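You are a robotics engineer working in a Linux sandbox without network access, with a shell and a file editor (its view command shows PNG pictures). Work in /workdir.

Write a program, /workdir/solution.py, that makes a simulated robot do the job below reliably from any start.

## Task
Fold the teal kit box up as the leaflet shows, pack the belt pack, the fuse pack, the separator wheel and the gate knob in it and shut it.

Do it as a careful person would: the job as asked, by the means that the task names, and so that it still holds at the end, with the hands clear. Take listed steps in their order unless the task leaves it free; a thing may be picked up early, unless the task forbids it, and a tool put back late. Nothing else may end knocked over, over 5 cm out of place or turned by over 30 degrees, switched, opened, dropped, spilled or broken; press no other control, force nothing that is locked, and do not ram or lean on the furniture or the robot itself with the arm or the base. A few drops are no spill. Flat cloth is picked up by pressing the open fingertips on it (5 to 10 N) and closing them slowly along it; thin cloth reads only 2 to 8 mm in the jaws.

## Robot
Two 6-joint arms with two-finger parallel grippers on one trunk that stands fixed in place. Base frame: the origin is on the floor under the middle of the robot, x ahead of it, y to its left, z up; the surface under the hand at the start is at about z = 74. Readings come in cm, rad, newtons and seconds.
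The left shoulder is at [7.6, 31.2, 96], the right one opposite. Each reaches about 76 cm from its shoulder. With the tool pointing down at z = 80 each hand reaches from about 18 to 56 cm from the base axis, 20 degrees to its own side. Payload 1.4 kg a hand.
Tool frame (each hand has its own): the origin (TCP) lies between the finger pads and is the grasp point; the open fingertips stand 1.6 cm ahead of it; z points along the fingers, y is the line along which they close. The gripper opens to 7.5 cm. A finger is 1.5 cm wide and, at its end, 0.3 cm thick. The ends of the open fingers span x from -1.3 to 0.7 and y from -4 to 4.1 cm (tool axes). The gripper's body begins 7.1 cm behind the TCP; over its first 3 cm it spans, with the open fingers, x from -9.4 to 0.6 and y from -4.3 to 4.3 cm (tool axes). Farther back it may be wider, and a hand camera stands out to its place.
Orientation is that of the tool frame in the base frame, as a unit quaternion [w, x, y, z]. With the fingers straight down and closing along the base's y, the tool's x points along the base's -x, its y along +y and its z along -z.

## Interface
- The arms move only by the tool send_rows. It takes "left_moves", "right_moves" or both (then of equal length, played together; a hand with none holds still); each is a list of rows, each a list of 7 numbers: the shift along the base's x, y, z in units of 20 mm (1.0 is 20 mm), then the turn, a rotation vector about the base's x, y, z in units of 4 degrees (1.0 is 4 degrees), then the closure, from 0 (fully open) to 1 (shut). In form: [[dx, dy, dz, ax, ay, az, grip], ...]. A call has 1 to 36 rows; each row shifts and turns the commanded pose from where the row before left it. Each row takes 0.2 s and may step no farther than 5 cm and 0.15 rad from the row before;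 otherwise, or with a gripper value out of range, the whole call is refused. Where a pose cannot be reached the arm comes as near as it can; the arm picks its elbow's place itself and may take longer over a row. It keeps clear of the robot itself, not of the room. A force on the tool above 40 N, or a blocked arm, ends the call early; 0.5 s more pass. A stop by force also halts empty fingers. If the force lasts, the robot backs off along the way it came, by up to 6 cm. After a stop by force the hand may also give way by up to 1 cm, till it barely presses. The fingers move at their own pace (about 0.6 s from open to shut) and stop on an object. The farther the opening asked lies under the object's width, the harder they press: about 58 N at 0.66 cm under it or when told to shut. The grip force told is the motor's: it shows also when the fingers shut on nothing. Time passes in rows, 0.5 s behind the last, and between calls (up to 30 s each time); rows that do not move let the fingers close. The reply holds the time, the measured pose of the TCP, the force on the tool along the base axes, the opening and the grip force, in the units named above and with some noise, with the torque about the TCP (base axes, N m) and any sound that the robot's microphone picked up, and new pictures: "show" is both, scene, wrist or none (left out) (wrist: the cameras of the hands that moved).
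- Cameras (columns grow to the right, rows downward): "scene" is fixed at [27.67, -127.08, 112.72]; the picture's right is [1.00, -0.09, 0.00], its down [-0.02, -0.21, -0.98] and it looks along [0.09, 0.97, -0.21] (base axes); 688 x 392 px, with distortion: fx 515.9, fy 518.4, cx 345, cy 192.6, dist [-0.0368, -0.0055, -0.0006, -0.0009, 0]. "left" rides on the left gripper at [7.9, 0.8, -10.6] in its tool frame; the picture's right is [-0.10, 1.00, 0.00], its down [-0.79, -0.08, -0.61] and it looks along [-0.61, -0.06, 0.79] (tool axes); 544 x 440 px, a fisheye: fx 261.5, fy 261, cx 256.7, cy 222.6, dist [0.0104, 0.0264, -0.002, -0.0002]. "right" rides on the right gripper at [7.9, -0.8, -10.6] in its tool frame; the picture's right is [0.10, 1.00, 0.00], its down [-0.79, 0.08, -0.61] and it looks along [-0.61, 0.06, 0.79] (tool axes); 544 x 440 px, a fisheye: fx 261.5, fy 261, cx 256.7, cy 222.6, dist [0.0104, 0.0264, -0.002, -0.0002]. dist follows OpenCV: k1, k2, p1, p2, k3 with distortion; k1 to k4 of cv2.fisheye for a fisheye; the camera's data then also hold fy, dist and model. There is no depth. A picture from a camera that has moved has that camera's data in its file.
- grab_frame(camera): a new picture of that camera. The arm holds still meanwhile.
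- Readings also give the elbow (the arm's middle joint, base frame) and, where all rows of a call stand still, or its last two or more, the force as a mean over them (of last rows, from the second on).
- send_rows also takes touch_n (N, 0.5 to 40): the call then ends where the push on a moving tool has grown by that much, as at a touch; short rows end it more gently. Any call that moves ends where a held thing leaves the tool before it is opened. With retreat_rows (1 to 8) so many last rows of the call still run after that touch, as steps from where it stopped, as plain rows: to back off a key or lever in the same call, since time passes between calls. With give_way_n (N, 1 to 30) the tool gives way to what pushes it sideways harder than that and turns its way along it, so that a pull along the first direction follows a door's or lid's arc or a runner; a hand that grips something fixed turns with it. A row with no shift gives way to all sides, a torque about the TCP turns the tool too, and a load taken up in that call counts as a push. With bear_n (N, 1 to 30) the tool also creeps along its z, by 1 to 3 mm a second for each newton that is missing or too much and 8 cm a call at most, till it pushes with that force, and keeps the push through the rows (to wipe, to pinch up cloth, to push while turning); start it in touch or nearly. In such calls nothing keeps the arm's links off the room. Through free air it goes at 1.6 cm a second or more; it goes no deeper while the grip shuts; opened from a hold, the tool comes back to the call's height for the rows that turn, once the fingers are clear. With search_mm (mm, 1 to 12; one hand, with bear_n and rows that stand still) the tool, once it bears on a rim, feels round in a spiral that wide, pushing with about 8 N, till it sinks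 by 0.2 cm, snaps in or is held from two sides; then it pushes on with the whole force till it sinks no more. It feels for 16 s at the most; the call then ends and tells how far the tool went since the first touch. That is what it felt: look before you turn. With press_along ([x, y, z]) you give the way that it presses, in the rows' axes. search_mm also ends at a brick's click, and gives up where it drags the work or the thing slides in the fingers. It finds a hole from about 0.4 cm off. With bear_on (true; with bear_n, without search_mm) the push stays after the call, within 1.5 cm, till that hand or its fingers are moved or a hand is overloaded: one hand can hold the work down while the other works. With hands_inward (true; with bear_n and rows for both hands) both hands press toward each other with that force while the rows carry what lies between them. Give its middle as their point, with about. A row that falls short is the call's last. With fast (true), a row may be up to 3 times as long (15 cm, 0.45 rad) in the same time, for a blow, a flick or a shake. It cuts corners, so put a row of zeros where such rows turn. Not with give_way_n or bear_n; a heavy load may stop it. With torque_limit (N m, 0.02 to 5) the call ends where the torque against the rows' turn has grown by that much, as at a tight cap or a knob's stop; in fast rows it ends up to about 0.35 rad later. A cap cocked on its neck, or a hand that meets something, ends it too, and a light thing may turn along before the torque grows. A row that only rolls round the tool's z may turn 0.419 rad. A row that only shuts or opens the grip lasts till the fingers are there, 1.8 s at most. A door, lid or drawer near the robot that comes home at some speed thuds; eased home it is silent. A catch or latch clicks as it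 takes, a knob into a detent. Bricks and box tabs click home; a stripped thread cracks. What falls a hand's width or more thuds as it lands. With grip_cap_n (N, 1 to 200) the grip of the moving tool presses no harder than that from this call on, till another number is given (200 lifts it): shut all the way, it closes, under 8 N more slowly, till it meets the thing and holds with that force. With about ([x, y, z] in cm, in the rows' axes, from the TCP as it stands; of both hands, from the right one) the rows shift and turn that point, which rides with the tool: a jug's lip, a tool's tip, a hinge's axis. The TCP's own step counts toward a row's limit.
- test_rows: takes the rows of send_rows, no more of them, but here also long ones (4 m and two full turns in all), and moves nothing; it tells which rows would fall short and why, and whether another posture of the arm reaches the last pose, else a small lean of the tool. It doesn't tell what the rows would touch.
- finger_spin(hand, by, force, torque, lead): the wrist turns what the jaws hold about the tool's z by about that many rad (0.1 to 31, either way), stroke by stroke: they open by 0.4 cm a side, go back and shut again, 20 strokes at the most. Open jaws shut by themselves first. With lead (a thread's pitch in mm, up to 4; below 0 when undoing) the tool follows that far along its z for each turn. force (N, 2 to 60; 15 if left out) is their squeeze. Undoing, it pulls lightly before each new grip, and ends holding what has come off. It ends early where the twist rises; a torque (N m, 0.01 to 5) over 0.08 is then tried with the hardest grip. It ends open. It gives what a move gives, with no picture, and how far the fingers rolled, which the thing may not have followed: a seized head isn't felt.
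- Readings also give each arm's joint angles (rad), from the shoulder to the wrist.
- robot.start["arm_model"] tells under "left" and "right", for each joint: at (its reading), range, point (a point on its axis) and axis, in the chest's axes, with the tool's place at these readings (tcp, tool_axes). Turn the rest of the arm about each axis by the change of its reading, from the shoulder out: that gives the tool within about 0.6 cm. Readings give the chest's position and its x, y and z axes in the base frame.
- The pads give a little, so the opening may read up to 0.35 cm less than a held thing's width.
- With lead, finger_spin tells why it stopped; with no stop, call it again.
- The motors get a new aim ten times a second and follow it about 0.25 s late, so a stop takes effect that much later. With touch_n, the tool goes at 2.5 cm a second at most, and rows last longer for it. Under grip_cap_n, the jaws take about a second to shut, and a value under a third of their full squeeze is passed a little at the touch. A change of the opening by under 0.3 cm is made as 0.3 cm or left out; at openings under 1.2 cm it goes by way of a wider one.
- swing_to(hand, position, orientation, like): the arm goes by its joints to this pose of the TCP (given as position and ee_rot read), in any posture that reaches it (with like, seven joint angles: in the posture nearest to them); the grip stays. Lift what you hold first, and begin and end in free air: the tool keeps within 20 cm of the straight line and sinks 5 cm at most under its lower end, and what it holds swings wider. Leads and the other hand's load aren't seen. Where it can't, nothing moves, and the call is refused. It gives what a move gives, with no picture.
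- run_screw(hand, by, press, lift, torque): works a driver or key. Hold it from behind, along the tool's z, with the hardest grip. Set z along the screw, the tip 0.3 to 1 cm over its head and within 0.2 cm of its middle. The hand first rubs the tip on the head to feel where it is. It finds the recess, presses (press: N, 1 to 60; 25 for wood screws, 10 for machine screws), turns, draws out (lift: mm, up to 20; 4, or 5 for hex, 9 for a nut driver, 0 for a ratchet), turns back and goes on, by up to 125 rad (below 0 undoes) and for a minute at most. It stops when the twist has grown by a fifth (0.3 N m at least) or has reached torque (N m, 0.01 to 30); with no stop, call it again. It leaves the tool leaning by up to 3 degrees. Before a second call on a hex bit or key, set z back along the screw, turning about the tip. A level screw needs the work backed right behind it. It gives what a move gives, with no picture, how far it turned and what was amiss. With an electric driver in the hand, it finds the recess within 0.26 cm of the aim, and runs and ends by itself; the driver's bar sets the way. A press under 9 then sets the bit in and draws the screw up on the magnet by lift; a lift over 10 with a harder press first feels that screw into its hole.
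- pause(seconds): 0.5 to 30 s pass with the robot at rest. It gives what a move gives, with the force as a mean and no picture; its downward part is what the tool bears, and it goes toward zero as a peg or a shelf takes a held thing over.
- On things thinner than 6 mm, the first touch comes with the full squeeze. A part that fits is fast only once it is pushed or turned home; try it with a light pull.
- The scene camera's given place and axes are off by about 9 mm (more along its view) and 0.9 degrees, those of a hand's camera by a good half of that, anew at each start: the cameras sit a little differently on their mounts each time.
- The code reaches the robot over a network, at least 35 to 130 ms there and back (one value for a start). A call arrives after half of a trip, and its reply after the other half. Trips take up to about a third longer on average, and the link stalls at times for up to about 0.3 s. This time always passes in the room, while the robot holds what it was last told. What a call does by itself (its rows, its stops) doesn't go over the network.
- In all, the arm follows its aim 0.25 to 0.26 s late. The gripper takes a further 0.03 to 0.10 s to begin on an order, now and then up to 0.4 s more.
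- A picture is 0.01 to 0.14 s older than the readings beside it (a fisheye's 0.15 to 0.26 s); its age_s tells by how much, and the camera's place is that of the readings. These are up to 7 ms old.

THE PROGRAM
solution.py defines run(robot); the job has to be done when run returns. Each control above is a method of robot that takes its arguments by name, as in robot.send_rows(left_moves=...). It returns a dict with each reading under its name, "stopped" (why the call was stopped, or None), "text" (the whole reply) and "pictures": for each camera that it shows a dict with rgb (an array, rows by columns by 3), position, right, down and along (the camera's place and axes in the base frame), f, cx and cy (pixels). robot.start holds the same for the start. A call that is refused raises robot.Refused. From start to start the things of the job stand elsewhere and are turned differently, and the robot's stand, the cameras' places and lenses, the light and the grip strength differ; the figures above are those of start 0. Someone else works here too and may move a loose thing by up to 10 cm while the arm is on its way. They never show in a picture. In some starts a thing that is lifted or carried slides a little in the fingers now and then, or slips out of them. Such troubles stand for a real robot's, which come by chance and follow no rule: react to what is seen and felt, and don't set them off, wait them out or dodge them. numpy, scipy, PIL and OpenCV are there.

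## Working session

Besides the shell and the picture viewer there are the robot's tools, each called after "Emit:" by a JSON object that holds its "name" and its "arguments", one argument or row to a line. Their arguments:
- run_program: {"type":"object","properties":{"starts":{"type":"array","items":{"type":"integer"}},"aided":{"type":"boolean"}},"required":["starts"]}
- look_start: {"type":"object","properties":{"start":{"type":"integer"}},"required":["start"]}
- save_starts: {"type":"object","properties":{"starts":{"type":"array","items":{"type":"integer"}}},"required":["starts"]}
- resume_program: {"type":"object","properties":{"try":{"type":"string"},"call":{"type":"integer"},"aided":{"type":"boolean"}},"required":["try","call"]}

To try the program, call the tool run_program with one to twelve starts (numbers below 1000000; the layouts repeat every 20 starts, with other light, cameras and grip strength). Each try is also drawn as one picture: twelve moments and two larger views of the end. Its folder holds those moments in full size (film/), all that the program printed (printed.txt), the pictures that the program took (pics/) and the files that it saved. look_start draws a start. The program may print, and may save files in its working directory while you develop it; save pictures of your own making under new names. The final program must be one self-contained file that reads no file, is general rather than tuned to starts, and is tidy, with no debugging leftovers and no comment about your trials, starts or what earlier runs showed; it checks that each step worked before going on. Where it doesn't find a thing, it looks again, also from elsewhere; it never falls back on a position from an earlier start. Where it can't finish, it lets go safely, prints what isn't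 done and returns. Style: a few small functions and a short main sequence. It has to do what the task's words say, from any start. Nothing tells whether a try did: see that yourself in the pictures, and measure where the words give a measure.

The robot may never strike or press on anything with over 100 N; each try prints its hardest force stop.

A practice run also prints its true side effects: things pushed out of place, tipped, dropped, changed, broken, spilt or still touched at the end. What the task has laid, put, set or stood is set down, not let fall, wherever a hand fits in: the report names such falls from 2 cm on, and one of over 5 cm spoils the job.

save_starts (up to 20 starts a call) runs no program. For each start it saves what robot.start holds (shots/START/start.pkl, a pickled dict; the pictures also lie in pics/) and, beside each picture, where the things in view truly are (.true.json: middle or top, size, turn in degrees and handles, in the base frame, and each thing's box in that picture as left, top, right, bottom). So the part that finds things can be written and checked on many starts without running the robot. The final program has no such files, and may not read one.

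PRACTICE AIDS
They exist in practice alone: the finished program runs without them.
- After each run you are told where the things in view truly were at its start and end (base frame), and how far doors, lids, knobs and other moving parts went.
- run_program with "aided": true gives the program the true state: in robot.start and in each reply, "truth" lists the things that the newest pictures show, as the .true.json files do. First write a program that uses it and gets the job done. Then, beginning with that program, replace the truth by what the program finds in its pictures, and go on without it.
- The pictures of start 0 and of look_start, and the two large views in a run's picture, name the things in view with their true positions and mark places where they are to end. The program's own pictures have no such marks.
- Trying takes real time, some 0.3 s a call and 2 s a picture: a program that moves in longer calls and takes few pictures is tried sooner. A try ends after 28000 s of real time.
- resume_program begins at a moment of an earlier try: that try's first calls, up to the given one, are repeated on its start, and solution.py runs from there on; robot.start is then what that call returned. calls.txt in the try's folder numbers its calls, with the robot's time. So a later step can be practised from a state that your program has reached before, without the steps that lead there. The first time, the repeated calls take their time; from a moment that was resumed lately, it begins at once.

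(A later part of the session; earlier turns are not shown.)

Emit:
{"name": "run_program", "arguments": {
  "starts": [140,141,142,143,144,145,146,147,148,149]
}}

```text
start 140: the program ran to its end; ended at 1394 s after 646 calls; force stops 0; side effects: none; picture: runs/094_start140/film.png
truly, at the start (base frame, cm): teal kit box middle [32.0, 1.9, 74.1], turned 17.0 degrees; belt pack middle [56.0, 30.4, 74.9], turned 25.0 degrees; teal kit box inside top [32.0, 2.1, 74.3], turned 17.0 degrees; fuse pack middle [35.5, 45.5, 74.8], turned 66.0 degrees; separator wheel middle [57.4, -37.0, 74.9], turned -140.0 degrees; gate knob middle [35.5, -34.7, 75.0], turned -30.0 degrees; teal kit box wall top middle [36.0, -11.5, 74.1], turned to -0.0 degrees (shut 90.0, open 0.0); teal kit box front wall middle [35.1, -8.6, 74.1], turned to -0.0 degrees (shut 90.0, open 0.0); teal kit box inner wall middle [36.9, -14.4, 74.1], turned to -0.0 degrees (shut 90.0, open 0.0); teal kit box left front ear middle [23.2, -11.9, 74.1], turned to -0.0 degrees (shut 90.0, open 0.0); teal kit box left side middle [20.1, -1.6, 74.1], turned to 0.0 degrees (shut 90.0, open 0.0); teal kit box right front ear middle [47.0, -4.9, 74.1], turned to -0.0 degrees (shut 90.0, open 0.0); teal kit box right side middle [43.9, 5.4, 74.1], turned to 0.0 degrees (shut 90.0, open 0.0); teal kit box lid flap middle [23.1, 31.9, 74.1], turned to 0.0 degrees (shut 90.0, open 0.0); teal kit box back wall middle [28.9, 12.4, 74.1], turned to -0.0 degrees (shut 90.0, open 0.0); teal kit box left back ear middle [17.1, 8.7, 74.1], turned to 0.0 degrees (shut 90.0, open 0.0)
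truly, at the end (base frame, cm): teal kit box wall top middle [38.6, -11.4, 79.7], turned to 87.7 degrees (shut 90.0, open 0.0); teal kit box front wall middle [38.6, -11.7, 76.9], turned to 89.5 degrees (shut 90.0, open 0.0); teal kit box inner wall middle [38.6, -11.0, 77.0], turned to 91.5 degrees (shut 90.0, open 0.0); teal kit box back wall middle [38.2, 4.7, 76.9], turned to 87.8 degrees (shut 90.0, open 0.0); teal kit box lid middle [38.4, -2.8, 79.5], turned to 93.5 degrees (shut 90.0, open 0.0); teal kit box left back ear middle [31.5, 4.1, 76.9], turned to 89.6 degrees (shut 90.0, open 0.0); teal kit box left side middle [28.7, -3.8, 76.9], turned to 89.5 degrees (shut 90.0, open 0.0); teal kit box left lid wing middle [29.3, -3.3, 77.3], turned to 92.8 degrees (shut 90.0, open 0.0); teal kit box right side middle [48.0, -3.3, 76.9], turned to 91.2 degrees (shut 90.0, open 0.0); leaflet middle [72.2, -4.0, 87.3], turned -70.0 degrees
truly, parts that move: teal kit box wall top turns from 90 (shut) to 0 (open) degrees: -0 at the start, -0.3 to 97.8 on the way, 87.7 at the end; teal kit box front wall turns from 90 (shut) to 0 (open) degrees: -0 at the start, -0.1 to 90.5 on the way, 89.5 at the end; teal kit box inner wall turns from 90 (shut) to 0 (open) degrees: -0 at the start, -0 to 107 on the way, 91.5 at the end; teal kit box left front ear turns from 90 (shut) to 0 (open) degrees: -0 at the start, -29.2 to 172 on the way, 89.6 at the end; teal kit box left side turns from 90 (shut) to 0 (open) degrees: 0 at the start, 0 to 147.2 on the way, 89.5 at the end; teal kit box right front ear turns from 90 (shut) to 0 (open) degrees: -0 at the start, -68.8 to 172 on the way, 89.6 at the end; teal kit box right side turns from 90 (shut) to 0 (open) degrees: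 0 at the start, 0 to 158 on the way, 91.2 at the end; teal kit box lid flap turns from 90 (shut) to 0 (open) degrees: 0 at the start, -51.9 to 110.5 on the way, 86.4 at the end
Again: there is nothing under the fingers.
Again: the belt pack is not where it was.
The box is folded, packed and shut.

start 141: the program ran to its end; ended at 1447 s after 687 calls; force stops 0; side effects: none; picture: runs/094_start141/film.png
truly, at the start (base frame, cm): teal kit box middle [36.7, 0.5, 74.1], turned 12.0 degrees; belt pack middle [51.7, 30.5, 74.9], turned 69.0 degrees; teal kit box inside top [36.7, 0.7, 74.3], turned 12.0 degrees; fuse pack middle [39.8, 43.1, 74.8], turned 15.0 degrees; separator wheel middle [57.7, -29.0, 74.9], turned 6.0 degrees; gate knob middle [45.0, -29.5, 75.0], turned -50.0 degrees; teal kit box left front ear middle [26.8, -12.6, 74.1], turned to -0.0 degrees (shut 90.0, open 0.0); teal kit box wall top middle [39.6, -13.2, 74.1], turned to -0.0 degrees (shut 90.0, open 0.0); teal kit box front wall middle [38.9, -10.2, 74.1], turned to -0.0 degrees (shut 90.0, open 0.0); teal kit box inner wall middle [40.2, -16.2, 74.1], turned to -0.0 degrees (shut 90.0, open 0.0); teal kit box left side middle [24.6, -2.0, 74.1], turned to 0.0 degrees (shut 90.0, open 0.0); teal kit box back wall middle [34.5, 11.2, 74.1], turned to -0.0 degrees (shut 90.0, open 0.0); teal kit box lid middle [32.4, 21.4, 74.1], turned to 0.0 degrees (shut 90.0, open 0.0); teal kit box left lid wing middle [21.3, 19.4, 74.1], turned to 0.0 degrees (shut 90.0, open 0.0); teal kit box left back ear middle [22.4, 8.5, 74.1], turned to 0.0 degrees (shut 90.0, open 0.0); teal kit box right front ear middle [51.1, -7.5, 74.1], turned to -0.0 degrees (shut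 90.0, open 0.0)
truly, at the end (base frame, cm): teal kit box middle [38.1, -2.7, 74.1], turned 2.0 degrees; teal kit box wall top middle [38.4, -10.5, 79.7], turned to 86.9 degrees (shut 90.0, open 0.0); teal kit box front wall middle [38.4, -10.9, 76.9], turned to 89.5 degrees (shut 90.0, open 0.0); teal kit box inner wall middle [38.4, -10.2, 77.0], turned to 92.4 degrees (shut 90.0, open 0.0); teal kit box lid flap middle [38.3, -9.7, 77.4], turned to 87.8 degrees (shut 90.0, open 0.0); teal kit box back wall middle [37.9, 5.6, 76.9], turned to 87.7 degrees (shut 90.0, open 0.0); teal kit box lid middle [38.1, -2.0, 79.7], turned to 91.9 degrees (shut 90.0, open 0.0); teal kit box left back ear middle [31.1, 4.9, 76.9], turned to 89.5 degrees (shut 90.0, open 0.0); teal kit box left lid wing middle [29.0, -2.6, 77.6], turned to 93.5 degrees (shut 90.0, open 0.0); teal kit box left side middle [28.4, -3.0, 76.9], turned to 89.2 degrees (shut 90.0, open 0.0); teal kit box right side middle [47.8, -2.4, 76.9], turned to 89.2 degrees (shut 90.0, open 0.0); leaflet middle [67.5, 6.8, 87.3], turned -88.0 degrees
truly, parts that move: teal kit box left front ear turns from 90 (shut) to 0 (open) degrees: -0 at the start, -24.1 to 172 on the way, 89.6 at the end; teal kit box wall top turns from 90 (shut) to 0 (open) degrees: -0 at the start, -0.3 to 97.3 on the way, 86.9 at the end; teal kit box front wall turns from 90 (shut) to 0 (open) degrees: -0 at the start, -0 to 90.5 on the way, 89.5 at the end; teal kit box inner wall turns from 90 (shut) to 0 (open) degrees: -0 at the start, -0 to 109.9 on the way, 92.4 at the end; teal kit box left side turns from 90 (shut) to 0 (open) degrees: 0 at the start, 0 to 145 on the way, 89.2 at the end; teal kit box back wall turns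 from 90 (shut) to 0 (open) degrees: -0 at the start, -0.2 to 90.5 on the way, 87.7 at the end; teal kit box lid turns from 90 (shut) to 0 (open) degrees: 0 at the start, -0.2 to 91.9 on the way, 91.9 at the end; teal kit box left lid wing turns from 90 (shut) to 0 (open) degrees: 0 at the start, 0 to 158.2 on the way, 93.5 at the end
Again: the fuse pack is not in the fingers.
Again: the fuse pack is not where it was.
The box is folded, packed and shut.

start 142: the program ran to its end; ended at 1395 s after 649 calls; force stops 0; side effects: none; picture: runs/094_start142/film.png
truly, at the start (base frame, cm): teal kit box middle [35.8, -1.5, 74.1], turned -3.0 degrees; belt pack middle [41.7, 39.3, 74.9], turned 58.0 degrees; teal kit box inside top [35.8, -1.3, 74.3], turned -3.0 degrees; fuse pack middle [33.6, 51.9, 74.8], turned 39.0 degrees; separator wheel middle [38.2, -34.1, 74.9], turned 90.0 degrees; gate knob middle [55.0, -11.4, 75.0], turned -49.0 degrees; teal kit box lid middle [37.1, 19.8, 74.1], turned to 0.0 degrees (shut 90.0, open 0.0); teal kit box left lid wing middle [25.8, 20.8, 74.1], turned to 0.0 degrees (shut 90.0, open 0.0); teal kit box lid flap middle [37.7, 29.7, 74.1], turned to 0.0 degrees (shut 90.0, open 0.0); teal kit box back wall middle [36.5, 9.4, 74.1], turned to -0.0 degrees (shut 90.0, open 0.0); teal kit box left back ear middle [24.1, 10.0, 74.1], turned to 0.0 degrees (shut 90.0, open 0.0); teal kit box right lid wing middle [48.4, 19.5, 74.1], turned to 0.0 degrees (shut 90.0, open 0.0); teal kit box inner wall middle [34.8, -18.5, 74.1], turned to -0.0 degrees (shut 90.0, open 0.0); teal kit box wall top middle [35.0, -15.5, 74.1], turned to -0.0 degrees (shut 90.0, open 0.0); teal kit box right back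 ear middle [48.8, 8.5, 74.1], turned to 0.0 degrees (shut 90.0, open 0.0); teal kit box front wall middle [35.2, -12.4, 74.1], turned to -0.0 degrees (shut 90.0, open 0.0)
truly, at the end (base frame, cm): teal kit box wall top middle [39.9, -11.0, 79.7], turned to 87.4 degrees (shut 90.0, open 0.0); teal kit box front wall middle [39.9, -11.3, 76.9], turned to 89.5 degrees (shut 90.0, open 0.0); teal kit box inner wall middle [39.9, -10.6, 77.0], turned to 91.8 degrees (shut 90.0, open 0.0); teal kit box lid flap middle [39.9, -10.2, 77.5], turned to 88.1 degrees (shut 90.0, open 0.0); teal kit box back wall middle [39.2, 5.1, 76.9], turned to 87.7 degrees (shut 90.0, open 0.0); teal kit box lid middle [39.5, -2.4, 79.7], turned to 91.6 degrees (shut 90.0, open 0.0); teal kit box left back ear middle [32.5, 4.4, 76.9], turned to 89.5 degrees (shut 90.0, open 0.0); teal kit box left lid wing middle [30.5, -3.2, 77.6], turned to 92.2 degrees (shut 90.0, open 0.0); teal kit box left side middle [29.9, -3.6, 76.9], turned to 89.2 degrees (shut 90.0, open 0.0); teal kit box right side middle [49.3, -2.8, 76.9], turned to 89.2 degrees (shut 90.0, open 0.0); leaflet middle [70.3, 2.6, 87.3], turned -87.0 degrees
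truly, parts that move: teal kit box lid turns from 90 (shut) to 0 (open) degrees: 0 at the start, -0.2 to 91.6 on the way, 91.6 at the end; teal kit box left lid wing turns from 90 (shut) to 0 (open) degrees: 0 at the start, 0 to 156.1 on the way, 92.2 at the end; teal kit box lid flap turns from 90 (shut) to 0 (open) degrees: 0 at the start, -52.8 to 99.9 on the way, 88.1 at the end; teal kit box back wall turns from 90 (shut) to 0 (open) degrees: -0 at the start, -0.1 to 90.5 on the way, 87.7 at the end; teal kit box left back ear turns from 90 (shut) to 0 (open) degrees: 0 at the start, -22.6 to 167.3 on the way, 89.5 at the end; teal kit box right lid wing turns from 90 (shut) to 0 (open) degrees: 0 at the start, 0 to 159.7 on the way, 94 at the end; teal kit box inner wall turns from 90 (shut) to 0 (open) degrees: -0 at the start, -0 to 107.5 on the way, 91.8 at the end; teal kit box wall top turns from 90 (shut) to 0 (open) degrees: -0 at the start, -0.3 to 97.1 on the way, 87.4 at the end
The box is folded, packed and shut.

start 143: the program ran to its end; ended at 1343 s after 652 calls; force stops 0; side effects: none; picture: runs/094_start143/film.png
truly, at the start (base frame, cm): teal kit box middle [35.6, -0.3, 74.1], turned 27.0 degrees; belt pack middle [46.9, 33.4, 74.9], turned -13.0 degrees; teal kit box inside top [35.6, -0.2, 74.3], turned 27.0 degrees; fuse pack middle [35.1, 34.2, 74.8], turned 138.0 degrees; separator wheel middle [45.6, -25.7, 74.9], turned 168.0 degrees; gate knob middle [46.0, -36.8, 75.0], turned -47.0 degrees; teal kit box right lid wing middle [35.9, 24.1, 74.1], turned to 0.0 degrees (shut 90.0, open 0.0); teal kit box right back ear middle [41.8, 14.9, 74.1], turned to 0.0 degrees (shut 90.0, open 0.0); teal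 kit box left front ear middle [29.5, -15.5, 74.1], turned to -0.0 degrees (shut 90.0, open 0.0); teal kit box inner wall middle [43.4, -15.5, 74.1], turned to -0.0 degrees (shut 90.0, open 0.0); teal kit box wall top middle [42.0, -12.8, 74.1], turned to -0.0 degrees (shut 90.0, open 0.0); teal kit box back wall middle [30.7, 9.4, 74.1], turned to -0.0 degrees (shut 90.0, open 0.0); teal kit box lid middle [26.0, 18.7, 74.1], turned to -0.0 degrees (shut 90.0, open 0.0); teal kit box front wall middle [40.6, -10.1, 74.1], turned to -0.0 degrees (shut 90.0, open 0.0); teal kit box right side middle [46.7, 5.3, 74.1], turned to 0.0 degrees (shut 90.0, open 0.0); teal kit box left side middle [24.6, -5.9, 74.1], turned to 0.0 degrees (shut 90.0, open 0.0)
truly, at the end (base frame, cm): teal kit box wall top middle [40.3, -12.1, 79.7], turned to 87.5 degrees (shut 90.0, open 0.0); teal kit box front wall middle [40.3, -12.5, 76.9], turned to 89.5 degrees (shut 90.0, open 0.0); teal kit box inner wall middle [40.3, -11.7, 77.0], turned to 91.8 degrees (shut 90.0, open 0.0); teal kit box lid flap middle [40.2, -11.3, 77.3], turned to 87.7 degrees (shut 90.0, open 0.0); teal kit box lid middle [40.0, -3.6, 79.6], turned to 92.1 degrees (shut 90.0, open 0.0); teal kit box back wall middle [39.8, 4.0, 76.9], turned to 87.9 degrees (shut 90.0, open 0.0); teal kit box left lid wing middle [30.9, -4.2, 77.5], turned to 93.1 degrees (shut 90.0, open 0.0); teal kit box left side middle [30.3, -4.6, 76.9], turned to 89.3 degrees (shut 90.0, open 0.0); teal kit box left back ear middle [33.0, 3.4, 76.9], turned to 89.8 degrees (shut 90.0, open 0.0); teal kit box right side middle [49.7, -4.0, 76.9], turned to 89.3 degrees (shut 90.0, open 0.0); leaflet middle [67.8, 10.2, 87.3], turned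 -92.0 degrees
truly, parts that move: teal kit box right lid wing turns from 90 (shut) to 0 (open) degrees: 0 at the start, 0 to 158.9 on the way, 93.7 at the end; teal kit box right back ear turns from 90 (shut) to 0 (open) degrees: 0 at the start, -32.8 to 172 on the way, 89.8 at the end; teal kit box left front ear turns from 90 (shut) to 0 (open) degrees: -0 at the start, -24.9 to 172 on the way, 89.6 at the end; teal kit box inner wall turns from 90 (shut) to 0 (open) degrees: -0 at the start, -0 to 109.1 on the way, 91.8 at the end; teal kit box wall top turns from 90 (shut) to 0 (open) degrees: -0 at the start, -0.3 to 97.2 on the way, 87.5 at the end; teal kit box back wall turns from 90 (shut) to 0 (open) degrees: -0 at the start, -0.1 to 90.5 on the way, 87.9 at the end; teal kit box lid turns from 90 (shut) to 0 (open) degrees: -0 at the start, -0.2 to 92.1 on the way, 92.1 at the end; teal kit box front wall turns from 90 (shut) to 0 (open) degrees: -0 at the start, -0.1 to 90.5 on the way, 89.5 at the end
The box is folded, packed and shut.

start 144: the program ran to its end; ended at 1388 s after 667 calls; force stops 0; side effects: none; picture: runs/094_start144/film.png
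truly, at the start (base frame, cm): teal kit box middle [33.3, -13.9, 74.1], turned -15.0 degrees; belt pack middle [60.4, 22.3, 74.9], turned 111.0 degrees; teal kit box inside top [33.3, -13.8, 74.3], turned -15.0 degrees; fuse pack middle [32.4, 26.3, 74.8], turned -98.0 degrees; separator wheel middle [61.7, -35.4, 74.9], turned 74.0 degrees; gate knob middle [22.6, -47.1, 75.0], turned 166.0 degrees; teal kit box front wall middle [30.5, -24.5, 74.1], turned to -0.0 degrees (shut 90.0, open 0.0); teal kit box left lid wing middle [27.7, 9.9, 74.1], turned to 0.0 degrees (shut 90.0, open 0.0); teal kit box wall top middle [29.8, -27.5, 74.1], turned to -0.0 degrees (shut 90.0, open 0.0); teal kit box lid middle [38.6, 6.7, 74.1], turned to 0.0 degrees (shut 90.0, open 0.0); teal kit box inner wall middle [29.0, -30.4, 74.1], turned to -0.0 degrees (shut 90.0, open 0.0); teal kit box back wall middle [36.0, -3.4, 74.1], turned to -0.0 degrees (shut 90.0, open 0.0); teal kit box right front ear middle [42.6, -27.5, 74.1], turned to -0.0 degrees (shut 90.0, open 0.0); teal kit box left back ear middle [24.0, -0.4, 74.1], turned to 0.0 degrees (shut 90.0, open 0.0); teal kit box lid flap middle [41.1, 16.3, 74.1], turned to 0.0 degrees (shut 90.0, open 0.0); teal kit box left front ear middle [18.6, -21.2, 74.1], turned to -0.0 degrees (shut 90.0, open 0.0)
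truly, at the end (base frame, cm): teal kit box wall top middle [38.8, -11.4, 79.7], turned to 88.1 degrees (shut 90.0, open 0.0); teal kit box front wall middle [38.8, -11.8, 76.9], turned to 89.5 degrees (shut 90.0, open 0.0); teal kit box inner wall middle [38.8, -11.0, 77.0], turned to 91.2 degrees (shut 90.0, open 0.0); teal kit box lid flap middle [38.8, -10.6, 77.4], turned to 87.7 degrees (shut 90.0, open 0.0); teal kit box back wall middle [38.6, 4.7, 76.9], turned to 87.7 degrees (shut 90.0, open 0.0); teal kit box lid middle [38.7, -2.9, 79.7], turned to 92.0 degrees (shut 90.0, open 0.0); teal kit box left back ear middle [31.8, 4.2, 76.9], turned to 89.5 degrees (shut 90.0, open 0.0); teal kit box left lid wing middle [29.6, -3.3, 77.6], turned to 92.8 degrees (shut 90.0, open 0.0); teal kit box left side middle [29.0, -3.7, 76.9], turned to 89.2 degrees (shut 90.0, open 0.0); teal kit box right side middle [48.3, -3.4, 76.9], turned to 90.9 degrees (shut 90.0, open 0.0); leaflet middle [65.1, -6.3, 87.3], turned -85.0 degrees
truly, parts that move: teal kit box front wall turns from 90 (shut) to 0 (open) degrees: -0 at the start, -0.1 to 90.5 on the way, 89.5 at the end; teal kit box left lid wing turns from 90 (shut) to 0 (open) degrees: 0 at the start, 0 to 157.6 on the way, 92.8 at the end; teal kit box wall top turns from 90 (shut) to 0 (open) degrees: -0 at the start, -0.3 to 97.1 on the way, 88.1 at the end; teal kit box lid turns from 90 (shut) to 0 (open) degrees: 0 at the start, -0.2 to 92 on the way, 92 at the end; teal kit box inner wall turns from 90 (shut) to 0 (open) degrees: -0 at the start, -0 to 109.2 on the way, 91.2 at the end; teal kit box back wall turns from 90 (shut) to 0 (open) degrees: -0 at the start, -0.1 to 90.5 on the way, 87.7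 at the end; teal kit box right front ear turns from 90 (shut) to 0 (open) degrees: -0 at the start, -66.4 to 172 on the way, 89.6 at the end; teal kit box left back ear turns from 90 (shut) to 0 (open) degrees: 0 at the start, -27.9 to 172 on the way, 89.5 at the end
The box is folded, packed and shut.

start 145: the program ran to its end; ended at 1417 s after 671 calls; force stops 0; side effects: none; picture: runs/094_start145/film.png
truly, at the start (base frame, cm): teal kit box middle [46.4, -11.5, 74.1], turned 38.0 degrees; belt pack middle [57.7, 38.9, 74.9], turned 67.0 degrees; teal kit box inside top [46.3, -11.4, 74.3], turned 38.0 degrees; fuse pack middle [62.5, 17.1, 74.8], turned 37.0 degrees; separator wheel middle [62.2, -45.1, 74.9], turned 90.0 degrees; gate knob middle [35.7, -42.0, 75.0], turned -61.0 degrees; teal kit box left side middle [36.6, -19.1, 74.1], turned to 0.0 degrees (shut 90.0, open 0.0); teal kit box left front ear middle [43.2, -27.6, 74.1], turned to -0.0 degrees (shut 90.0, open 0.0); teal kit box left back ear middle [30.0, -10.6, 74.1], turned to 0.0 degrees (shut 90.0, open 0.0); teal kit box front wall middle [53.1, -20.2, 74.1], turned to -0.0 degrees (shut 90.0, open 0.0); teal kit box back wall middle [39.7, -2.9, 74.1], turned to -0.0 degrees (shut 90.0, open 0.0); teal kit box wall top middle [55.0, -22.6, 74.1], turned to -0.0 degrees (shut 90.0, open 0.0); teal kit box left lid wing middle [24.2, -1.3, 74.1], turned to 0.0 degrees (shut 90.0, open 0.0); teal kit box inner wall middle [56.8, -25.0, 74.1], turned to -0.0 degrees (shut 90.0, open 0.0); teal kit box lid flap middle [27.3, 13.2, 74.1], turned to 0.0 degrees (shut 90.0, open 0.0); teal kit box lid middle [33.4, 5.4, 74.1], turned to -0.0 degrees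 (shut 90.0, open 0.0)
truly, at the end (base frame, cm): teal kit box wall top middle [38.0, -11.5, 79.7], turned to 85.6 degrees (shut 90.0, open 0.0); teal kit box front wall middle [38.0, -11.9, 76.9], turned to 89.5 degrees (shut 90.0, open 0.0); teal kit box inner wall middle [38.0, -11.1, 77.0], turned to 93.6 degrees (shut 90.0, open 0.0); teal kit box lid flap middle [38.0, -10.7, 77.5], turned to 88.0 degrees (shut 90.0, open 0.0); teal kit box back wall middle [37.6, 4.6, 76.9], turned to 87.7 degrees (shut 90.0, open 0.0); teal kit box lid middle [37.8, -3.0, 79.7], turned to 91.7 degrees (shut 90.0, open 0.0); teal kit box left back ear middle [30.9, 4.0, 76.9], turned to 89.5 degrees (shut 90.0, open 0.0); teal kit box left lid wing middle [28.7, -3.5, 77.6], turned to 92.9 degrees (shut 90.0, open 0.0); teal kit box left side middle [28.1, -3.9, 76.9], turned to 89.2 degrees (shut 90.0, open 0.0); teal kit box right side middle [47.4, -3.5, 76.9], turned to 90.6 degrees (shut 90.0, open 0.0)
truly, parts that move: teal kit box left side turns from 90 (shut) to 0 (open) degrees: 0 at the start, 0 to 146.9 on the way, 89.2 at the end; teal kit box left front ear turns from 90 (shut) to 0 (open) degrees: -0 at the start, -27.9 to 172 on the way, 89.6 at the end; teal kit box left back ear turns from 90 (shut) to 0 (open) degrees: 0 at the start, -27.9 to 172 on the way, 89.5 at the end; teal kit box front wall turns from 90 (shut) to 0 (open) degrees: -0 at the start, -0.2 to 90.4 on the way, 89.5 at the end; teal kit box back wall turns from 90 (shut) to 0 (open) degrees: -0 at the start, -0.1 to 90.5 on the way, 87.7 at the end; teal kit box wall top turns from 90 (shut) to 0 (open) degrees: -0 at the start, -0.3 to 96.8 on the way, 85.6 at the end; teal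 kit box left lid wing turns from 90 (shut) to 0 (open) degrees: 0 at the start, 0 to 157.6 on the way, 92.9 at the end; teal kit box inner wall turns from 90 (shut) to 0 (open) degrees: -0 at the start, -0 to 109.9 on the way, 93.6 at the end
The box is folded, packed and shut.

start 146: the program ran to its end; ended at 1440 s after 685 calls; force stops 0; side effects: none; picture: runs/094_start146/film.png
truly, at the start (base frame, cm): teal kit box middle [44.1, -11.1, 74.1], turned -16.0 degrees; belt pack middle [49.7, 37.3, 74.9], turned 18.0 degrees; teal kit box inside top [44.1, -10.9, 74.3], turned -16.0 degrees; fuse pack middle [29.3, 30.2, 74.8], turned 83.0 degrees; separator wheel middle [40.9, -40.5, 74.9], turned 130.0 degrees; gate knob middle [61.0, -35.8, 75.0], turned 84.0 degrees; teal kit box left front ear middle [29.2, -18.0, 74.1], turned to -0.0 degrees (shut 90.0, open 0.0); teal kit box front wall middle [41.1, -21.6, 74.1], turned to -0.0 degrees (shut 90.0, open 0.0); teal kit box wall top middle [40.2, -24.5, 74.1], turned to -0.0 degrees (shut 90.0, open 0.0); teal kit box inner wall middle [39.4, -27.5, 74.1], turned to -0.0 degrees (shut 90.0, open 0.0); teal kit box left side middle [32.1, -7.6, 74.1], turned to 0.0 degrees (shut 90.0, open 0.0); teal kit box left back ear middle [35.1, 2.7, 74.1], turned to 0.0 degrees (shut 90.0, open 0.0); teal kit box left lid wing middle [39.2, 12.9, 74.1], turned to 0.0 degrees (shut 90.0, open 0.0); teal kit box right front ear middle [53.0, -24.8, 74.1], turned to -0.0 degrees (shut 90.0, open 0.0); teal kit box right side middle [56.0, -14.5, 74.1], turned to 0.0 degrees (shut 90.0, open 0.0); teal kit box back wall middle [47.1, -0.6, 74.1], turned to -0.0 degrees (shut 90.0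, open 0.0)
truly, at the end (base frame, cm): teal kit box wall top middle [37.7, -11.1, 79.7], turned to 87.2 degrees (shut 90.0, open 0.0); teal kit box front wall middle [37.7, -11.4, 76.9], turned to 89.5 degrees (shut 90.0, open 0.0); teal kit box inner wall middle [37.7, -10.7, 77.0], turned to 92.0 degrees (shut 90.0, open 0.0); teal kit box lid flap middle [37.6, -10.3, 77.3], turned to 87.4 degrees (shut 90.0, open 0.0); teal kit box back wall middle [37.2, 5.0, 76.9], turned to 87.7 degrees (shut 90.0, open 0.0); teal kit box lid middle [37.4, -2.5, 79.6], turned to 92.4 degrees (shut 90.0, open 0.0); teal kit box left back ear middle [30.4, 4.4, 76.9], turned to 89.5 degrees (shut 90.0, open 0.0); teal kit box left side middle [27.7, -3.5, 76.9], turned to 89.3 degrees (shut 90.0, open 0.0); teal kit box left lid wing middle [28.3, -3.2, 77.5], turned to 92.9 degrees (shut 90.0, open 0.0); teal kit box right side middle [47.0, -2.9, 76.9], turned to 91.1 degrees (shut 90.0, open 0.0); leaflet middle [75.6, -8.9, 87.3], turned -99.0 degrees
truly, parts that move: teal kit box left front ear turns from 90 (shut) to 0 (open) degrees: -0 at the start, -26 to 172 on the way, 89.6 at the end; teal kit box front wall turns from 90 (shut) to 0 (open) degrees: -0 at the start, -0.2 to 90.5 on the way, 89.5 at the end; teal kit box wall top turns from 90 (shut) to 0 (open) degrees: -0 at the start, -0.3 to 97.4 on the way, 87.2 at the end; teal kit box inner wall turns from 90 (shut) to 0 (open) degrees: -0 at the start, -0 to 109.5 on the way, 92 at the end; teal kit box left side turns from 90 (shut) to 0 (open) degrees: 0 at the start, 0 to 145.6 on the way, 89.3 at the end; teal kit box left back ear turns from 90 (shut) to 0 (open) degrees: 0 at the start, -26 to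 172 on the way, 89.5 at the end; teal kit box left lid wing turns from 90 (shut) to 0 (open) degrees: 0 at the start, 0 to 157.7 on the way, 92.9 at the end; teal kit box right front ear turns from 90 (shut) to 0 (open) degrees: -0 at the start, -69.7 to 170.4 on the way, 89.6 at the end
Again: the separator wheel is not in the fingers.
Again: the separator wheel is not where it was.
The box is folded, packed and shut.

start 147: the program ran to its end; ended at 1375 s after 647 calls; force stops 0; side effects: none; picture: runs/094_start147/film.png
truly, at the start (base frame, cm): teal kit box middle [33.8, -2.8, 74.1], turned 13.0 degrees; belt pack middle [61.7, 39.8, 74.9], turned -46.0 degrees; teal kit box inside top [33.7, -2.6, 74.3], turned 13.0 degrees; fuse pack middle [41.7, 32.3, 74.8], turned -117.0 degrees; separator wheel middle [29.7, -37.4, 74.9], turned 55.0 degrees; gate knob middle [45.6, -39.8, 75.0], turned 88.0 degrees; teal kit box back wall middle [31.3, 7.9, 74.1], turned to -0.0 degrees (shut 90.0, open 0.0); teal kit box lid middle [29.0, 18.0, 74.1], turned to 0.0 degrees (shut 90.0, open 0.0); teal kit box right back ear middle [43.4, 10.5, 74.1], turned to 0.0 degrees (shut 90.0, open 0.0); teal kit box left back ear middle [19.3, 4.9, 74.1], turned to 0.0 degrees (shut 90.0, open 0.0); teal kit box right lid wing middle [39.9, 20.9, 74.1], turned to 0.0 degrees (shut 90.0, open 0.0); teal kit box right side middle [45.9, 0.0, 74.1], turned to 0.0 degrees (shut 90.0, open 0.0); teal kit box left lid wing middle [17.9, 15.8, 74.1], turned to 0.0 degrees (shut 90.0, open 0.0); teal kit box front wall middle [36.2, -13.4, 74.1], turned to -0.0 degrees (shut 90.0, open 0.0); teal kit box left front ear middle [24.1, -16.0, 74.1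], turned to -0.0 degrees (shut 90.0, open 0.0); teal kit box wall top middle [36.9, -16.4, 74.1], turned to -0.0 degrees (shut 90.0, open 0.0)
truly, at the end (base frame, cm): teal kit box wall top middle [38.3, -11.5, 79.7], turned to 88.9 degrees (shut 90.0, open 0.0); teal kit box front wall middle [38.4, -11.8, 76.9], turned to 89.5 degrees (shut 90.0, open 0.0); teal kit box inner wall middle [38.3, -11.1, 77.0], turned to 90.4 degrees (shut 90.0, open 0.0); teal kit box lid flap middle [38.3, -10.6, 77.3], turned to 87.3 degrees (shut 90.0, open 0.0); teal kit box back wall middle [37.9, 4.6, 76.9], turned to 87.7 degrees (shut 90.0, open 0.0); teal kit box lid middle [38.1, -2.9, 79.6], turned to 92.5 degrees (shut 90.0, open 0.0); teal kit box left back ear middle [31.2, 4.0, 76.9], turned to 89.5 degrees (shut 90.0, open 0.0); teal kit box left side middle [28.4, -3.9, 76.9], turned to 89.3 degrees (shut 90.0, open 0.0); teal kit box left lid wing middle [29.0, -3.5, 77.5], turned to 92.4 degrees (shut 90.0, open 0.0); teal kit box right side middle [47.7, -3.3, 76.9], turned to 91.2 degrees (shut 90.0, open 0.0)
truly, parts that move: teal kit box back wall turns from 90 (shut) to 0 (open) degrees: -0 at the start, -0.1 to 90.5 on the way, 87.7 at the end; teal kit box lid turns from 90 (shut) to 0 (open) degrees: 0 at the start, -0.2 to 92.5 on the way, 92.5 at the end; teal kit box right back ear turns from 90 (shut) to 0 (open) degrees: 0 at the start, -68.4 to 172 on the way, 89.5 at the end; teal kit box left back ear turns from 90 (shut) to 0 (open) degrees: 0 at the start, -21 to 168.7 on the way, 89.5 at the end; teal kit box right lid wing turns from 90 (shut) to 0 (open) degrees: 0 at the start, 0 to 159.1 on the way, 94.1 at the end; teal kit box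 right side turns from 90 (shut) to 0 (open) degrees: 0 at the start, 0 to 157.9 on the way, 91.2 at the end; teal kit box left lid wing turns from 90 (shut) to 0 (open) degrees: 0 at the start, 0 to 157 on the way, 92.4 at the end; teal kit box front wall turns from 90 (shut) to 0 (open) degrees: -0 at the start, -0.2 to 90.5 on the way, 89.5 at the end
The box is folded, packed and shut.

start 148: the program ran to its end; ended at 1229 s after 611 calls; force stops 0; side effects: none; picture: runs/094_start148/film.png
truly, at the start (base frame, cm): teal kit box middle [38.4, -5.7, 74.1], turned -29.0 degrees; belt pack middle [60.4, 36.0, 74.9], turned -36.0 degrees; teal kit box inside top [38.5, -5.5, 74.3], turned -29.0 degrees; fuse pack middle [26.3, 33.5, 74.8], turned -52.0 degrees; separator wheel middle [54.7, -33.8, 74.9], turned -30.0 degrees; gate knob middle [33.2, -31.9, 75.0], turned 153.0 degrees; teal kit box left back ear middle [32.7, 9.7, 74.1], turned to 0.0 degrees (shut 90.0, open 0.0); teal kit box left side middle [27.5, 0.3, 74.1], turned to 0.0 degrees (shut 90.0, open 0.0); teal kit box left lid wing middle [38.9, 18.8, 74.1], turned to 0.0 degrees (shut 90.0, open 0.0); teal kit box back wall middle [43.6, 3.9, 74.1], turned to -0.0 degrees (shut 90.0, open 0.0); teal kit box lid middle [48.6, 13.0, 74.1], turned to 0.0 degrees (shut 90.0, open 0.0); teal kit box left front ear middle [22.4, -9.2, 74.1], turned to -0.0 degrees (shut 90.0, open 0.0); teal kit box lid flap middle [53.4, 21.7, 74.1], turned to 0.0 degrees (shut 90.0, open 0.0); teal kit box front wall middle [33.2, -15.3, 74.1], turned to -0.0 degrees (shut 90.0, open 0.0); teal kit box right back ear middle [54.4, -2.2, 74.1], turned to 0.0 degrees (shut 90.0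, open 0.0); teal kit box right lid wing middle [58.7, 7.9, 74.1], turned to 0.0 degrees (shut 90.0, open 0.0)
truly, at the end (base frame, cm): teal kit box middle [37.3, -4.4, 74.1], turned 2.0 degrees; belt pack middle [40.5, -1.6, 75.2], turned 3.0 degrees; teal kit box inside top [37.3, -4.2, 74.3], turned 2.0 degrees; fuse pack middle [26.3, 33.5, 74.8], turned -52.0 degrees; separator wheel middle [50.8, -37.5, 74.9], turned -53.0 degrees; gate knob middle [36.4, -37.3, 75.0], turned 143.0 degrees; teal kit box lid flap middle [36.6, 14.4, 93.3], turned to 53.4 degrees (shut 90.0, open 0.0); teal kit box lid middle [36.7, 11.6, 84.6], turned to 17.9 degrees (shut 90.0, open 0.0); teal kit box wall top middle [37.6, -12.2, 79.7], turned to 88.2 degrees (shut 90.0, open 0.0); teal kit box front wall middle [37.6, -12.5, 76.9], turned to 89.5 degrees (shut 90.0, open 0.0); teal kit box left front ear middle [30.8, -12.4, 76.9], turned to 89.6 degrees (shut 90.0, open 0.0); teal kit box inner wall middle [37.6, -11.8, 77.0], turned to 91.0 degrees (shut 90.0, open 0.0); teal kit box left lid wing middle [27.8, 9.6, 85.9], turned to 94.5 degrees (shut 90.0, open 0.0); teal kit box right lid wing middle [45.8, 10.2, 85.9], turned to 94.8 degrees (shut 90.0, open 0.0); teal kit box back wall middle [36.9, 5.8, 76.0], turned to 42.7 degrees (shut 90.0, open 0.0); teal kit box left side middle [27.6, -4.7, 76.9], turned to 89.2 degrees (shut 90.0, open 0.0)
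truly, parts that move: teal kit box left back ear turns from 90 (shut) to 0 (open) degrees: 0 at the start, -24.3 to 172 on the way, 89.1 at the end; teal kit box left side turns from 90 (shut) to 0 (open) degrees: 0 at the start, 0 to 145.1 on the way, 89.2 at the end; teal kit box left lid wing turns from 90 (shut) to 0 (open) degrees: 0 at the start, 0 to 159 on the way, 94.5 at the end; teal kit box back wall turns from 90 (shut) to 0 (open) degrees: -0 at the start, -0.1 to 90.4 on the way, 42.7 at the end; teal kit box lid turns from 90 (shut) to 0 (open) degrees: 0 at the start, -0.2 to 37.3 on the way, 17.9 at the end; teal kit box left front ear turns from 90 (shut) to 0 (open) degrees: -0 at the start, -24.3 to 172 on the way, 89.6 at the end; teal kit box lid flap turns from 90 (shut) to 0 (open) degrees: 0 at the start, -53.3 to 97.5 on the way, 53.4 at the end; teal kit box front wall turns from 90 (shut) to 0 (open) degrees: -0 at the start, -0.1 to 90.5 on the way, 89.5 at the end
Giving up: the fuse pack was not found. Not done: pack the fuse pack, pack the separator wheel, pack the gate knob, shut the lid.

start 149: the program ran to its end; ended at 1403 s after 657 calls; force stops 0; side effects: none; picture: runs/094_start149/film.png
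truly, at the start (base frame, cm): teal kit box middle [38.0, -16.5, 74.1], turned -13.0 degrees; belt pack middle [48.9, 34.6, 74.9], turned 18.0 degrees; teal kit box inside top [38.0, -16.3, 74.3], turned -13.0 degrees; fuse pack middle [53.9, 21.5, 74.8], turned -39.0 degrees; separator wheel middle [52.8, -37.4, 74.9], turned 161.0 degrees; gate knob middle [45.6, -39.3, 75.0], turned 97.0 degrees; teal kit box left lid wing middle [31.8, 7.2, 74.1], turned to 0.0 degrees (shut 90.0, open 0.0); teal kit box lid middle [42.7, 4.3, 74.1], turned to 0.0 degrees (shut 90.0, open 0.0); teal kit box left back ear middle [28.3, -3.2, 74.1], turned to 0.0 degrees (shut 90.0, open 0.0); teal kit box lid flap middle [45.0, 14.0, 74.1], turned to 0.0 degrees (shut 90.0, open 0.0); teal kit box back wall middle [40.4, -5.8, 74.1], turned to -0.0 degrees (shut 90.0, open 0.0); teal kit box left side middle [25.9, -13.7, 74.1], turned to 0.0 degrees (shut 90.0, open 0.0); teal kit box right lid wing middle [53.9, 2.1, 74.1], turned to 0.0 degrees (shut 90.0, open 0.0); teal kit box inner wall middle [34.2, -33.1, 74.1], turned to -0.0 degrees (shut 90.0, open 0.0); teal kit box right back ear middle [52.5, -8.8, 74.1], turned to 0.0 degrees (shut 90.0, open 0.0); teal kit box wall top middle [34.9, -30.2, 74.1], turned to -0.0 degrees (shut 90.0, open 0.0)
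truly, at the end (base frame, cm): teal kit box wall top middle [37.3, -12.3, 79.7], turned to 87.6 degrees (shut 90.0, open 0.0); teal kit box front wall middle [37.3, -12.6, 76.9], turned to 89.5 degrees (shut 90.0, open 0.0); teal kit box inner wall middle [37.3, -11.9, 77.0], turned to 91.7 degrees (shut 90.0, open 0.0); teal kit box lid flap middle [37.3, -11.4, 77.3], turned to 87.5 degrees (shut 90.0, open 0.0); teal kit box lid middle [37.1, -3.7, 79.6], turned to 92.3 degrees (shut 90.0, open 0.0); teal kit box back wall middle [37.0, 3.9, 76.9], turned to 87.7 degrees (shut 90.0, open 0.0); teal kit box left back ear middle [30.2, 3.3, 76.9], turned to 89.5 degrees (shut 90.0, open 0.0); teal kit box left lid wing middle [28.0, -4.2, 77.5], turned to 93.1 degrees (shut 90.0, open 0.0); teal kit box left side middle [27.4, -4.6, 76.9], turned to 89.3 degrees (shut 90.0, open 0.0); teal kit box right side middle [46.7, -4.2, 76.9], turned to 91.2 degrees (shut 90.0, open 0.0); leaflet middle [70.9, -16.2, 87.3], turned -89.0 degrees
truly, parts that move: teal kit box left lid wing turns from 90 (shut) to 0 (open) degrees: 0 at the start, 0 to 158.1 on the way, 93.1 at the end; teal kit box lid turns from 90 (shut) to 0 (open) degrees: 0 at the start, -0.2 to 92.3 on the way, 92.3 at the end; teal kit box left back ear turns from 90 (shut) to 0 (open) degrees: 0 at the start, -22.9 to 172 on the way, 89.5 at the end; teal kit box lid flap turns from 90 (shut) to 0 (open) degrees: 0 at the start, -53.3 to 107.5 on the way, 87.5 at the end; teal kit box back wall turns from 90 (shut) to 0 (open) degrees: -0 at the start, -0.1 to 90.5 on the way, 87.7 at the end; teal kit box left side turns from 90 (shut) to 0 (open) degrees: 0 at the start, 0 to 144.5 on the way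, 89.3 at the end; teal kit box right lid wing turns from 90 (shut) to 0 (open) degrees: 0 at the start, 0 to 159.3 on the way, 94.3 at the end; teal kit box inner wall turns from 90 (shut) to 0 (open) degrees: -0 at the start, -0 to 110 on the way, 91.7 at the end
Again: the gate knob is not where it was.
The box is folded, packed and shut.
```

```bash
cd /workdir; cat dev/p5_things.py; ls runs/094_start148; ls runs/094_start148/pics | tail -40; tail -30 runs/094_start148/calls.txt | cut -c1-200
```

```text
# ---------------------------------------------------------------- moving the things

SHOULDERS = {"left": np.array([6.0, 31.0]), "right": np.array([6.0, -31.0])}
GRASP = hand_at((-0.7, 0, 0.35), 0, (-10, 0))  # the tool, from the middle of a thing's underside


def hand_for(place):
    return "left" if place[1] > -4 else "right"


def easy_lean(hand, place):
    """How a hand leans to reach far out, and to keep off the robot's own body close in."""
    way = place[:2] - SHOULDERS[hand]
    return (np.interp(place[0], (20, 30), (20, 0)), 0) - np.interp(np.linalg.norm(way), (42, 54, 62, 72), (0, 20, 36, 55)) * unit(way)


def reaching(hand, place, height):
    """A pose for the fingers' end anywhere on a hand's side of the bench."""
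    s, (x, y) = OUTWARD[hand], place[:2] - SHOULDERS[hand]
    lean = easy_lean(hand, place) + (0, s * np.interp(place[0], (50, 58), (0, 10)))
    return hand_at((*place[:2], TABLE + height), np.clip(s * np.degrees(np.arctan2(y, x)) - 80, -112, -50) * s, lean)


def awkwardness(hand, places, margin):
    """By how many cm places miss lying a margin inside the patch where a hand can grasp at any yaw."""
    outside = np.maximum(np.linalg.norm(places - SHOULDERS[hand], axis=-1) - 48, 34 - places[..., 0])
    return np.maximum(outside + margin, 0)


def glance(rig, bench, hand, name):
    """Looks for a thing from where a hand is, and notes all that it sees from near. Tells whether it saw it."""
    seen = sorted(sightings(rig.belief, rig.view(hand)), reverse=True)
    bench.places.update({thing: np.array(place) for doubt, thing, *place in seen if doubt < 1.5 or thing == name})
    note_things(rig, bench, seen)  # dbg
    return any(thing == name for _, thing, *_ in seen)


def seek(rig, bench, name):
    """Looks all over the bench for a thing."""
    bench.places.pop(name, None)
    for place in OVERVIEWS + [((30, 42, 92), -50, (5, 0)), ((44, 44, 90), 20, (-10, -10)), ((38, 14, 99), -10, (0, 0))]:
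        for hand in HANDS:
            rig.move({hand: [station(hand, *place)]}, grip={hand: OPEN}, speed=14)
            found = glance(rig, bench, hand, name)
            rig.park(hand)
            if found:
                return
    raise Failed(f"the {name} was not found")


def hover(rig, bench, name, pose_at):
    """Brings a hand over a thing, and makes sure by a look from there that it is still where it was."""
    before, hand = bench.places[name], hand_for(bench.places[name])
    rig.move({hand: [shift(0, 0, 8) @ pose_at(hand, before)]}, grip={hand: OPEN}, speed=14)
    if not glance(rig, bench, hand, name):
        rig.park(hand)
        seek(rig, bench, name)
    elif np.linalg.norm((bench.places[name] - before)[:2]) < 2:
        return hand
    raise Amiss(f"the {name} is not where it was")


def slide(rig, bench, name, zone):
    """Slides a thing under the fingertips, to where it is out of a zone and easy to grasp."""
    height = THINGS[name][0][2]
    hand = hover(rig, bench, name, lambda hand, place: reaching(hand, place, height))
    margin = ndimage.distance_transform_edt(~zone) - ndimage.distance_transform_edt(zone) - radius(name)
    way = bench.route(rig.belief, name, 50 * np.maximum(2.5 - margin, 0) + 15 * awkwardness(hand, GRID, 2.5))
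    start = reaching(hand, bench.places[name], height)
    rig.move({hand: [shift(0, 0, z) @ start for z in (4, 0.8)]}, grip={hand: SHUT}, speed=6)
    rig.press(hand, inv(rig.box) @ start, 7)
    end, lead = apply(rig.pose(hand), TIP)[:2], np.zeros(2)
    grabbed = end - bench.places[name][:2]
    for place in way + way[-1:] * 3:
        if np.linalg.norm(place - end) > 0.8:
            rig.move({hand: [reaching(hand, place + lead, height - 0.3)]}, speed=5, push={hand: -3 * Z})
            end = apply(rig.pose(hand), TIP)[:2]
            lead = np.clip(lead + 0.7 * (place - end), -5, 5)
    bench.places[name][:2] = end - grabbed
    rig.move({hand: [reaching(hand, end, height + z) for z in (0, 2, 8)]}, speed=6, grip={hand: [SHUT, SHUT, OPEN]})
    glance(rig, bench, hand, name)
    rig.park(hand)


def misplaced(bench, name, zone):
    """Whether a thing lies in a zone, or where it is hard to grasp."""
    place = bench.places[name][:2]
    return awkwardness(hand_for(place), place, 0) > 0 or (zone & (bench.distance(name) < radius(name))).any()


def clear(rig, bench, zone):
    """Slides the things out of a zone and within easy reach, the outermost first."""
    for _ in range(10):
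        names = [name for name in bench.places if misplaced(bench, name, zone)]
        if not names:
            return
        with rig.trying():
            slide(rig, bench, max(names, key=lambda name: abs(bench.places[name][1])), zone)
    raise Failed("the things could not be got out of the way")


def grasp_pose(hand, name, place):
    """The tool's pose for grasping a thing across its width."""
    length, width, _ = THINGS[name][0]
    way = place[:2] - SHOULDERS[hand]
    handy = np.degrees(np.arctan2(way[1], way[0])) - 15 * OUTWARD[hand]
    yaw = handy if length == width else handy + (place[2] - handy + 90) % 180 - 90
    return shift(*place[:2], TABLE) @ turn(Z, yaw) @ GRASP


def pick(rig, bench, name):
    """Grasps a thing and lifts it a little. Gives the hand that has it."""
    hand = hover(rig, bench, name, lambda hand, place: grasp_pose(hand, name, place))
    pose = grasp_pose(hand, name, bench.places[name])
    rig.move({hand: [shift(0, 0, 3) @ pose]}, speed=6)
    lag = between(rig.pose(hand), rig.goal[hand])[:3].clip(-0.7, 0.7)
    rig.move({hand: [shift(lag) @ pose]}, speed=4)
    rig.move({hand: [shift(lag) @ pose]}, grip={hand: SHUT}, grip_cap_n=35)
    note(rig, f"grasp {rig.now[hand + '_grip_width']}", [hand])  # dbg
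    carry(rig, hand, name, [shift(0, 0, 1.8) @ pose], 4)
    return hand


def holds(rig, hand, name):
    return rig.grip[hand] == SHUT and abs(rig.now[hand + "_grip_width"] - THINGS[name][0][1]) < 0.9


def carry(rig, hand, name, poses, speed):
    """Moves a hand that holds a thing, and makes sure that it still does."""
    rig.move({hand: poses}, speed=speed, carrying=True)
    if not holds(rig, hand, name):
        raise Amiss(f"the {name} is not in the fingers")


def set_down(rig, hand, name, pose):
    """Lowers a thing from above a pose of the hand till it rests, and lets go of it."""
    def at(height):
        return shift(0, 0, height) @ pose

    carry(rig, hand, name, [at(7), at(1)], 5)
    rig.move({hand: [at(-0.3)]}, speed=2, push={hand: -2 * Z})
    note(rig, f"set {rig.now[hand + '_grip_width']}", [hand])  # dbg
    rig.move({hand: [at(0)] * 4}, grip={hand: closure(THINGS[name][0][1] + 1.2)}, grip_cap_n=200)
    rig.move({hand: [at(3), at(9)]}, speed=6)
    rig.move({hand: [at(11)]}, grip={hand: OPEN})


def is_packed(rig, bench, name):
    """Whether a thing was last seen inside the box."""
    return name in bench.places and (np.abs(apply(inv(rig.box), (*bench.places[name][:2], TABLE))[:2] - (0, 1)) < (8.5, 8)).all()


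def free_spot(rig, bench, name, yaw):
    """A thing's own place in the box or, if another one has fallen there, the nearest place with room for it."""
    (length, width, _), own = THINGS[name]
    spots = np.array([own, *itertools.product(np.linspace(-4.3, 3.6, 17), np.linspace(-3.5, 2.6, 13))])
    room, half = np.full(len(spots), 0.2), np.roll((length / 2, width / 2 + 0.7), yaw // 90)
    cube = np.array(list(itertools.product(np.linspace(-0.5, 0.5, 5), repeat=3)))
    for other in set(THINGS) - {name}:
        if is_packed(rig, bench, other):
            x, y, direction = bench.places[other]
            body = apply(inv(rig.box) @ shift(x, y, TABLE) @ turn(Z, direction), cube * THINGS[other][0])[:, :2]
            room = np.minimum(room, (np.abs(body - spots[:, None]) - half).max(-1).min(1))
    return spots[np.argmax(room - 0.02 * np.linalg.norm(spots - own, axis=1))]


def put_in(rig, bench, hand, name):
    """Carries a thing over the front wall or the lid, and sets it down in the box."""
    length, width, _ = THINGS[name][0]
    yaw = 90 * (hand == "right" and length == width)
    held, place = turn(Z, yaw) @ GRASP, free_spot(rig, bench, name, yaw)
    way = [shift(place[0], -15, z) @ held for z in (2.5, 7.5)]
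    if hand == "left":
        card = edge_points(rig.belief.angles())
        brink = card[card[:, 2] > 9, 1].min(initial=20) - 5.5
        way = [shift(0, 33, 2.5) @ held] + [shift(0, v, rig.headroom(hand)) @ turn(Y, -15) @ held for v in (30, brink)]
    carry(rig, hand, name, [rig.box @ pose for pose in [*way, shift(*place, 7.5) @ held]], 10)
    rig.look(hand)
    set_down(rig, hand, name, rig.box @ shift(*place, CARD) @ held)
    if not glance(rig, bench, hand, name):
        del bench.places[name]
    rig.move({hand: [rig.box @ pose for pose in way[:0:-1]]}, speed=14)
    rig.park(hand)


def pack(rig, bench, name):
    """Gets a thing into the box. After a mishap it goes back on the bench, if it is still held, and the box is looked at."""
    for _ in range(8):
        if name not in bench.places:
            seek(rig, bench, name)
        if is_packed(rig, bench, name):
            return
        before, zone = bench.places[name], ndimage.binary_dilation(box_cover(rig.belief), iterations=5)
        with rig.trying():
            if misplaced(bench, name, zone):
                slide(rig, bench, name, zone)
            else:
                put_in(rig, bench, pick(rig, bench, name), name)
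            continue
        for hand in HANDS:
            if holds(rig, hand, name):
                with rig.trying():
                    set_down(rig, hand, name, grasp_pose(hand, name, before))
                    rig.park(hand)
        inspect_lid(rig, "flap")
    raise Failed(f"the {name} could not be packed")
calls.txt
film
film.png
pics
printed.txt
solution.py
562_right.json
562_right.png
569_left.json
569_left.png
582_right.json
582_right.png
584_left.json
584_left.png
589_right.json
589_right.png
603_right.json
603_right.png
605_left.json
605_left.png
610_left.json
610_left.png
619_left.json
619_left.png
626_left.json
626_left.png
631_left.json
631_left.png
635_right.json
635_right.png
639_left.json
639_left.png
643_right.json
643_right.png
647_left.json
647_left.png
651_right.json
651_right.png
656_left.json
656_left.png
660_right.json
660_right.png
664_left.json
664_left.png
668_right.json
668_right.png
582 1181.1 s send_rows
583 1182.2 s pause
584 1182.2 s grab_frame
585 1185.7 s send_rows
586 1187.2 s send_rows
587 1188.3 s pause
588 1188.3 s grab_frame
589 1190.8 s send_rows
590 1192.8 s send_rows
591 1193.8 s pause
592 1193.9 s grab_frame
593 1196.7 s send_rows
594 1199.6 s send_rows
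595 1200.7 s pause
596 1200.7 s grab_frame
597 1204.3 s send_rows
598 1207.1 s send_rows
599 1208.2 s pause
600 1208.2 s grab_frame
601 1211.9 s send_rows
602 1214.4 s send_rows
603 1215.5 s pause
604 1215.5 s grab_frame
605 1219.4 s send_rows
606 1221.4 s send_rows
607 1222.5 s pause
608 1222.5 s grab_frame
609 1226.0 s send_rows
610 1227.4 s send_rows
611 1228.7 s send_rows
```

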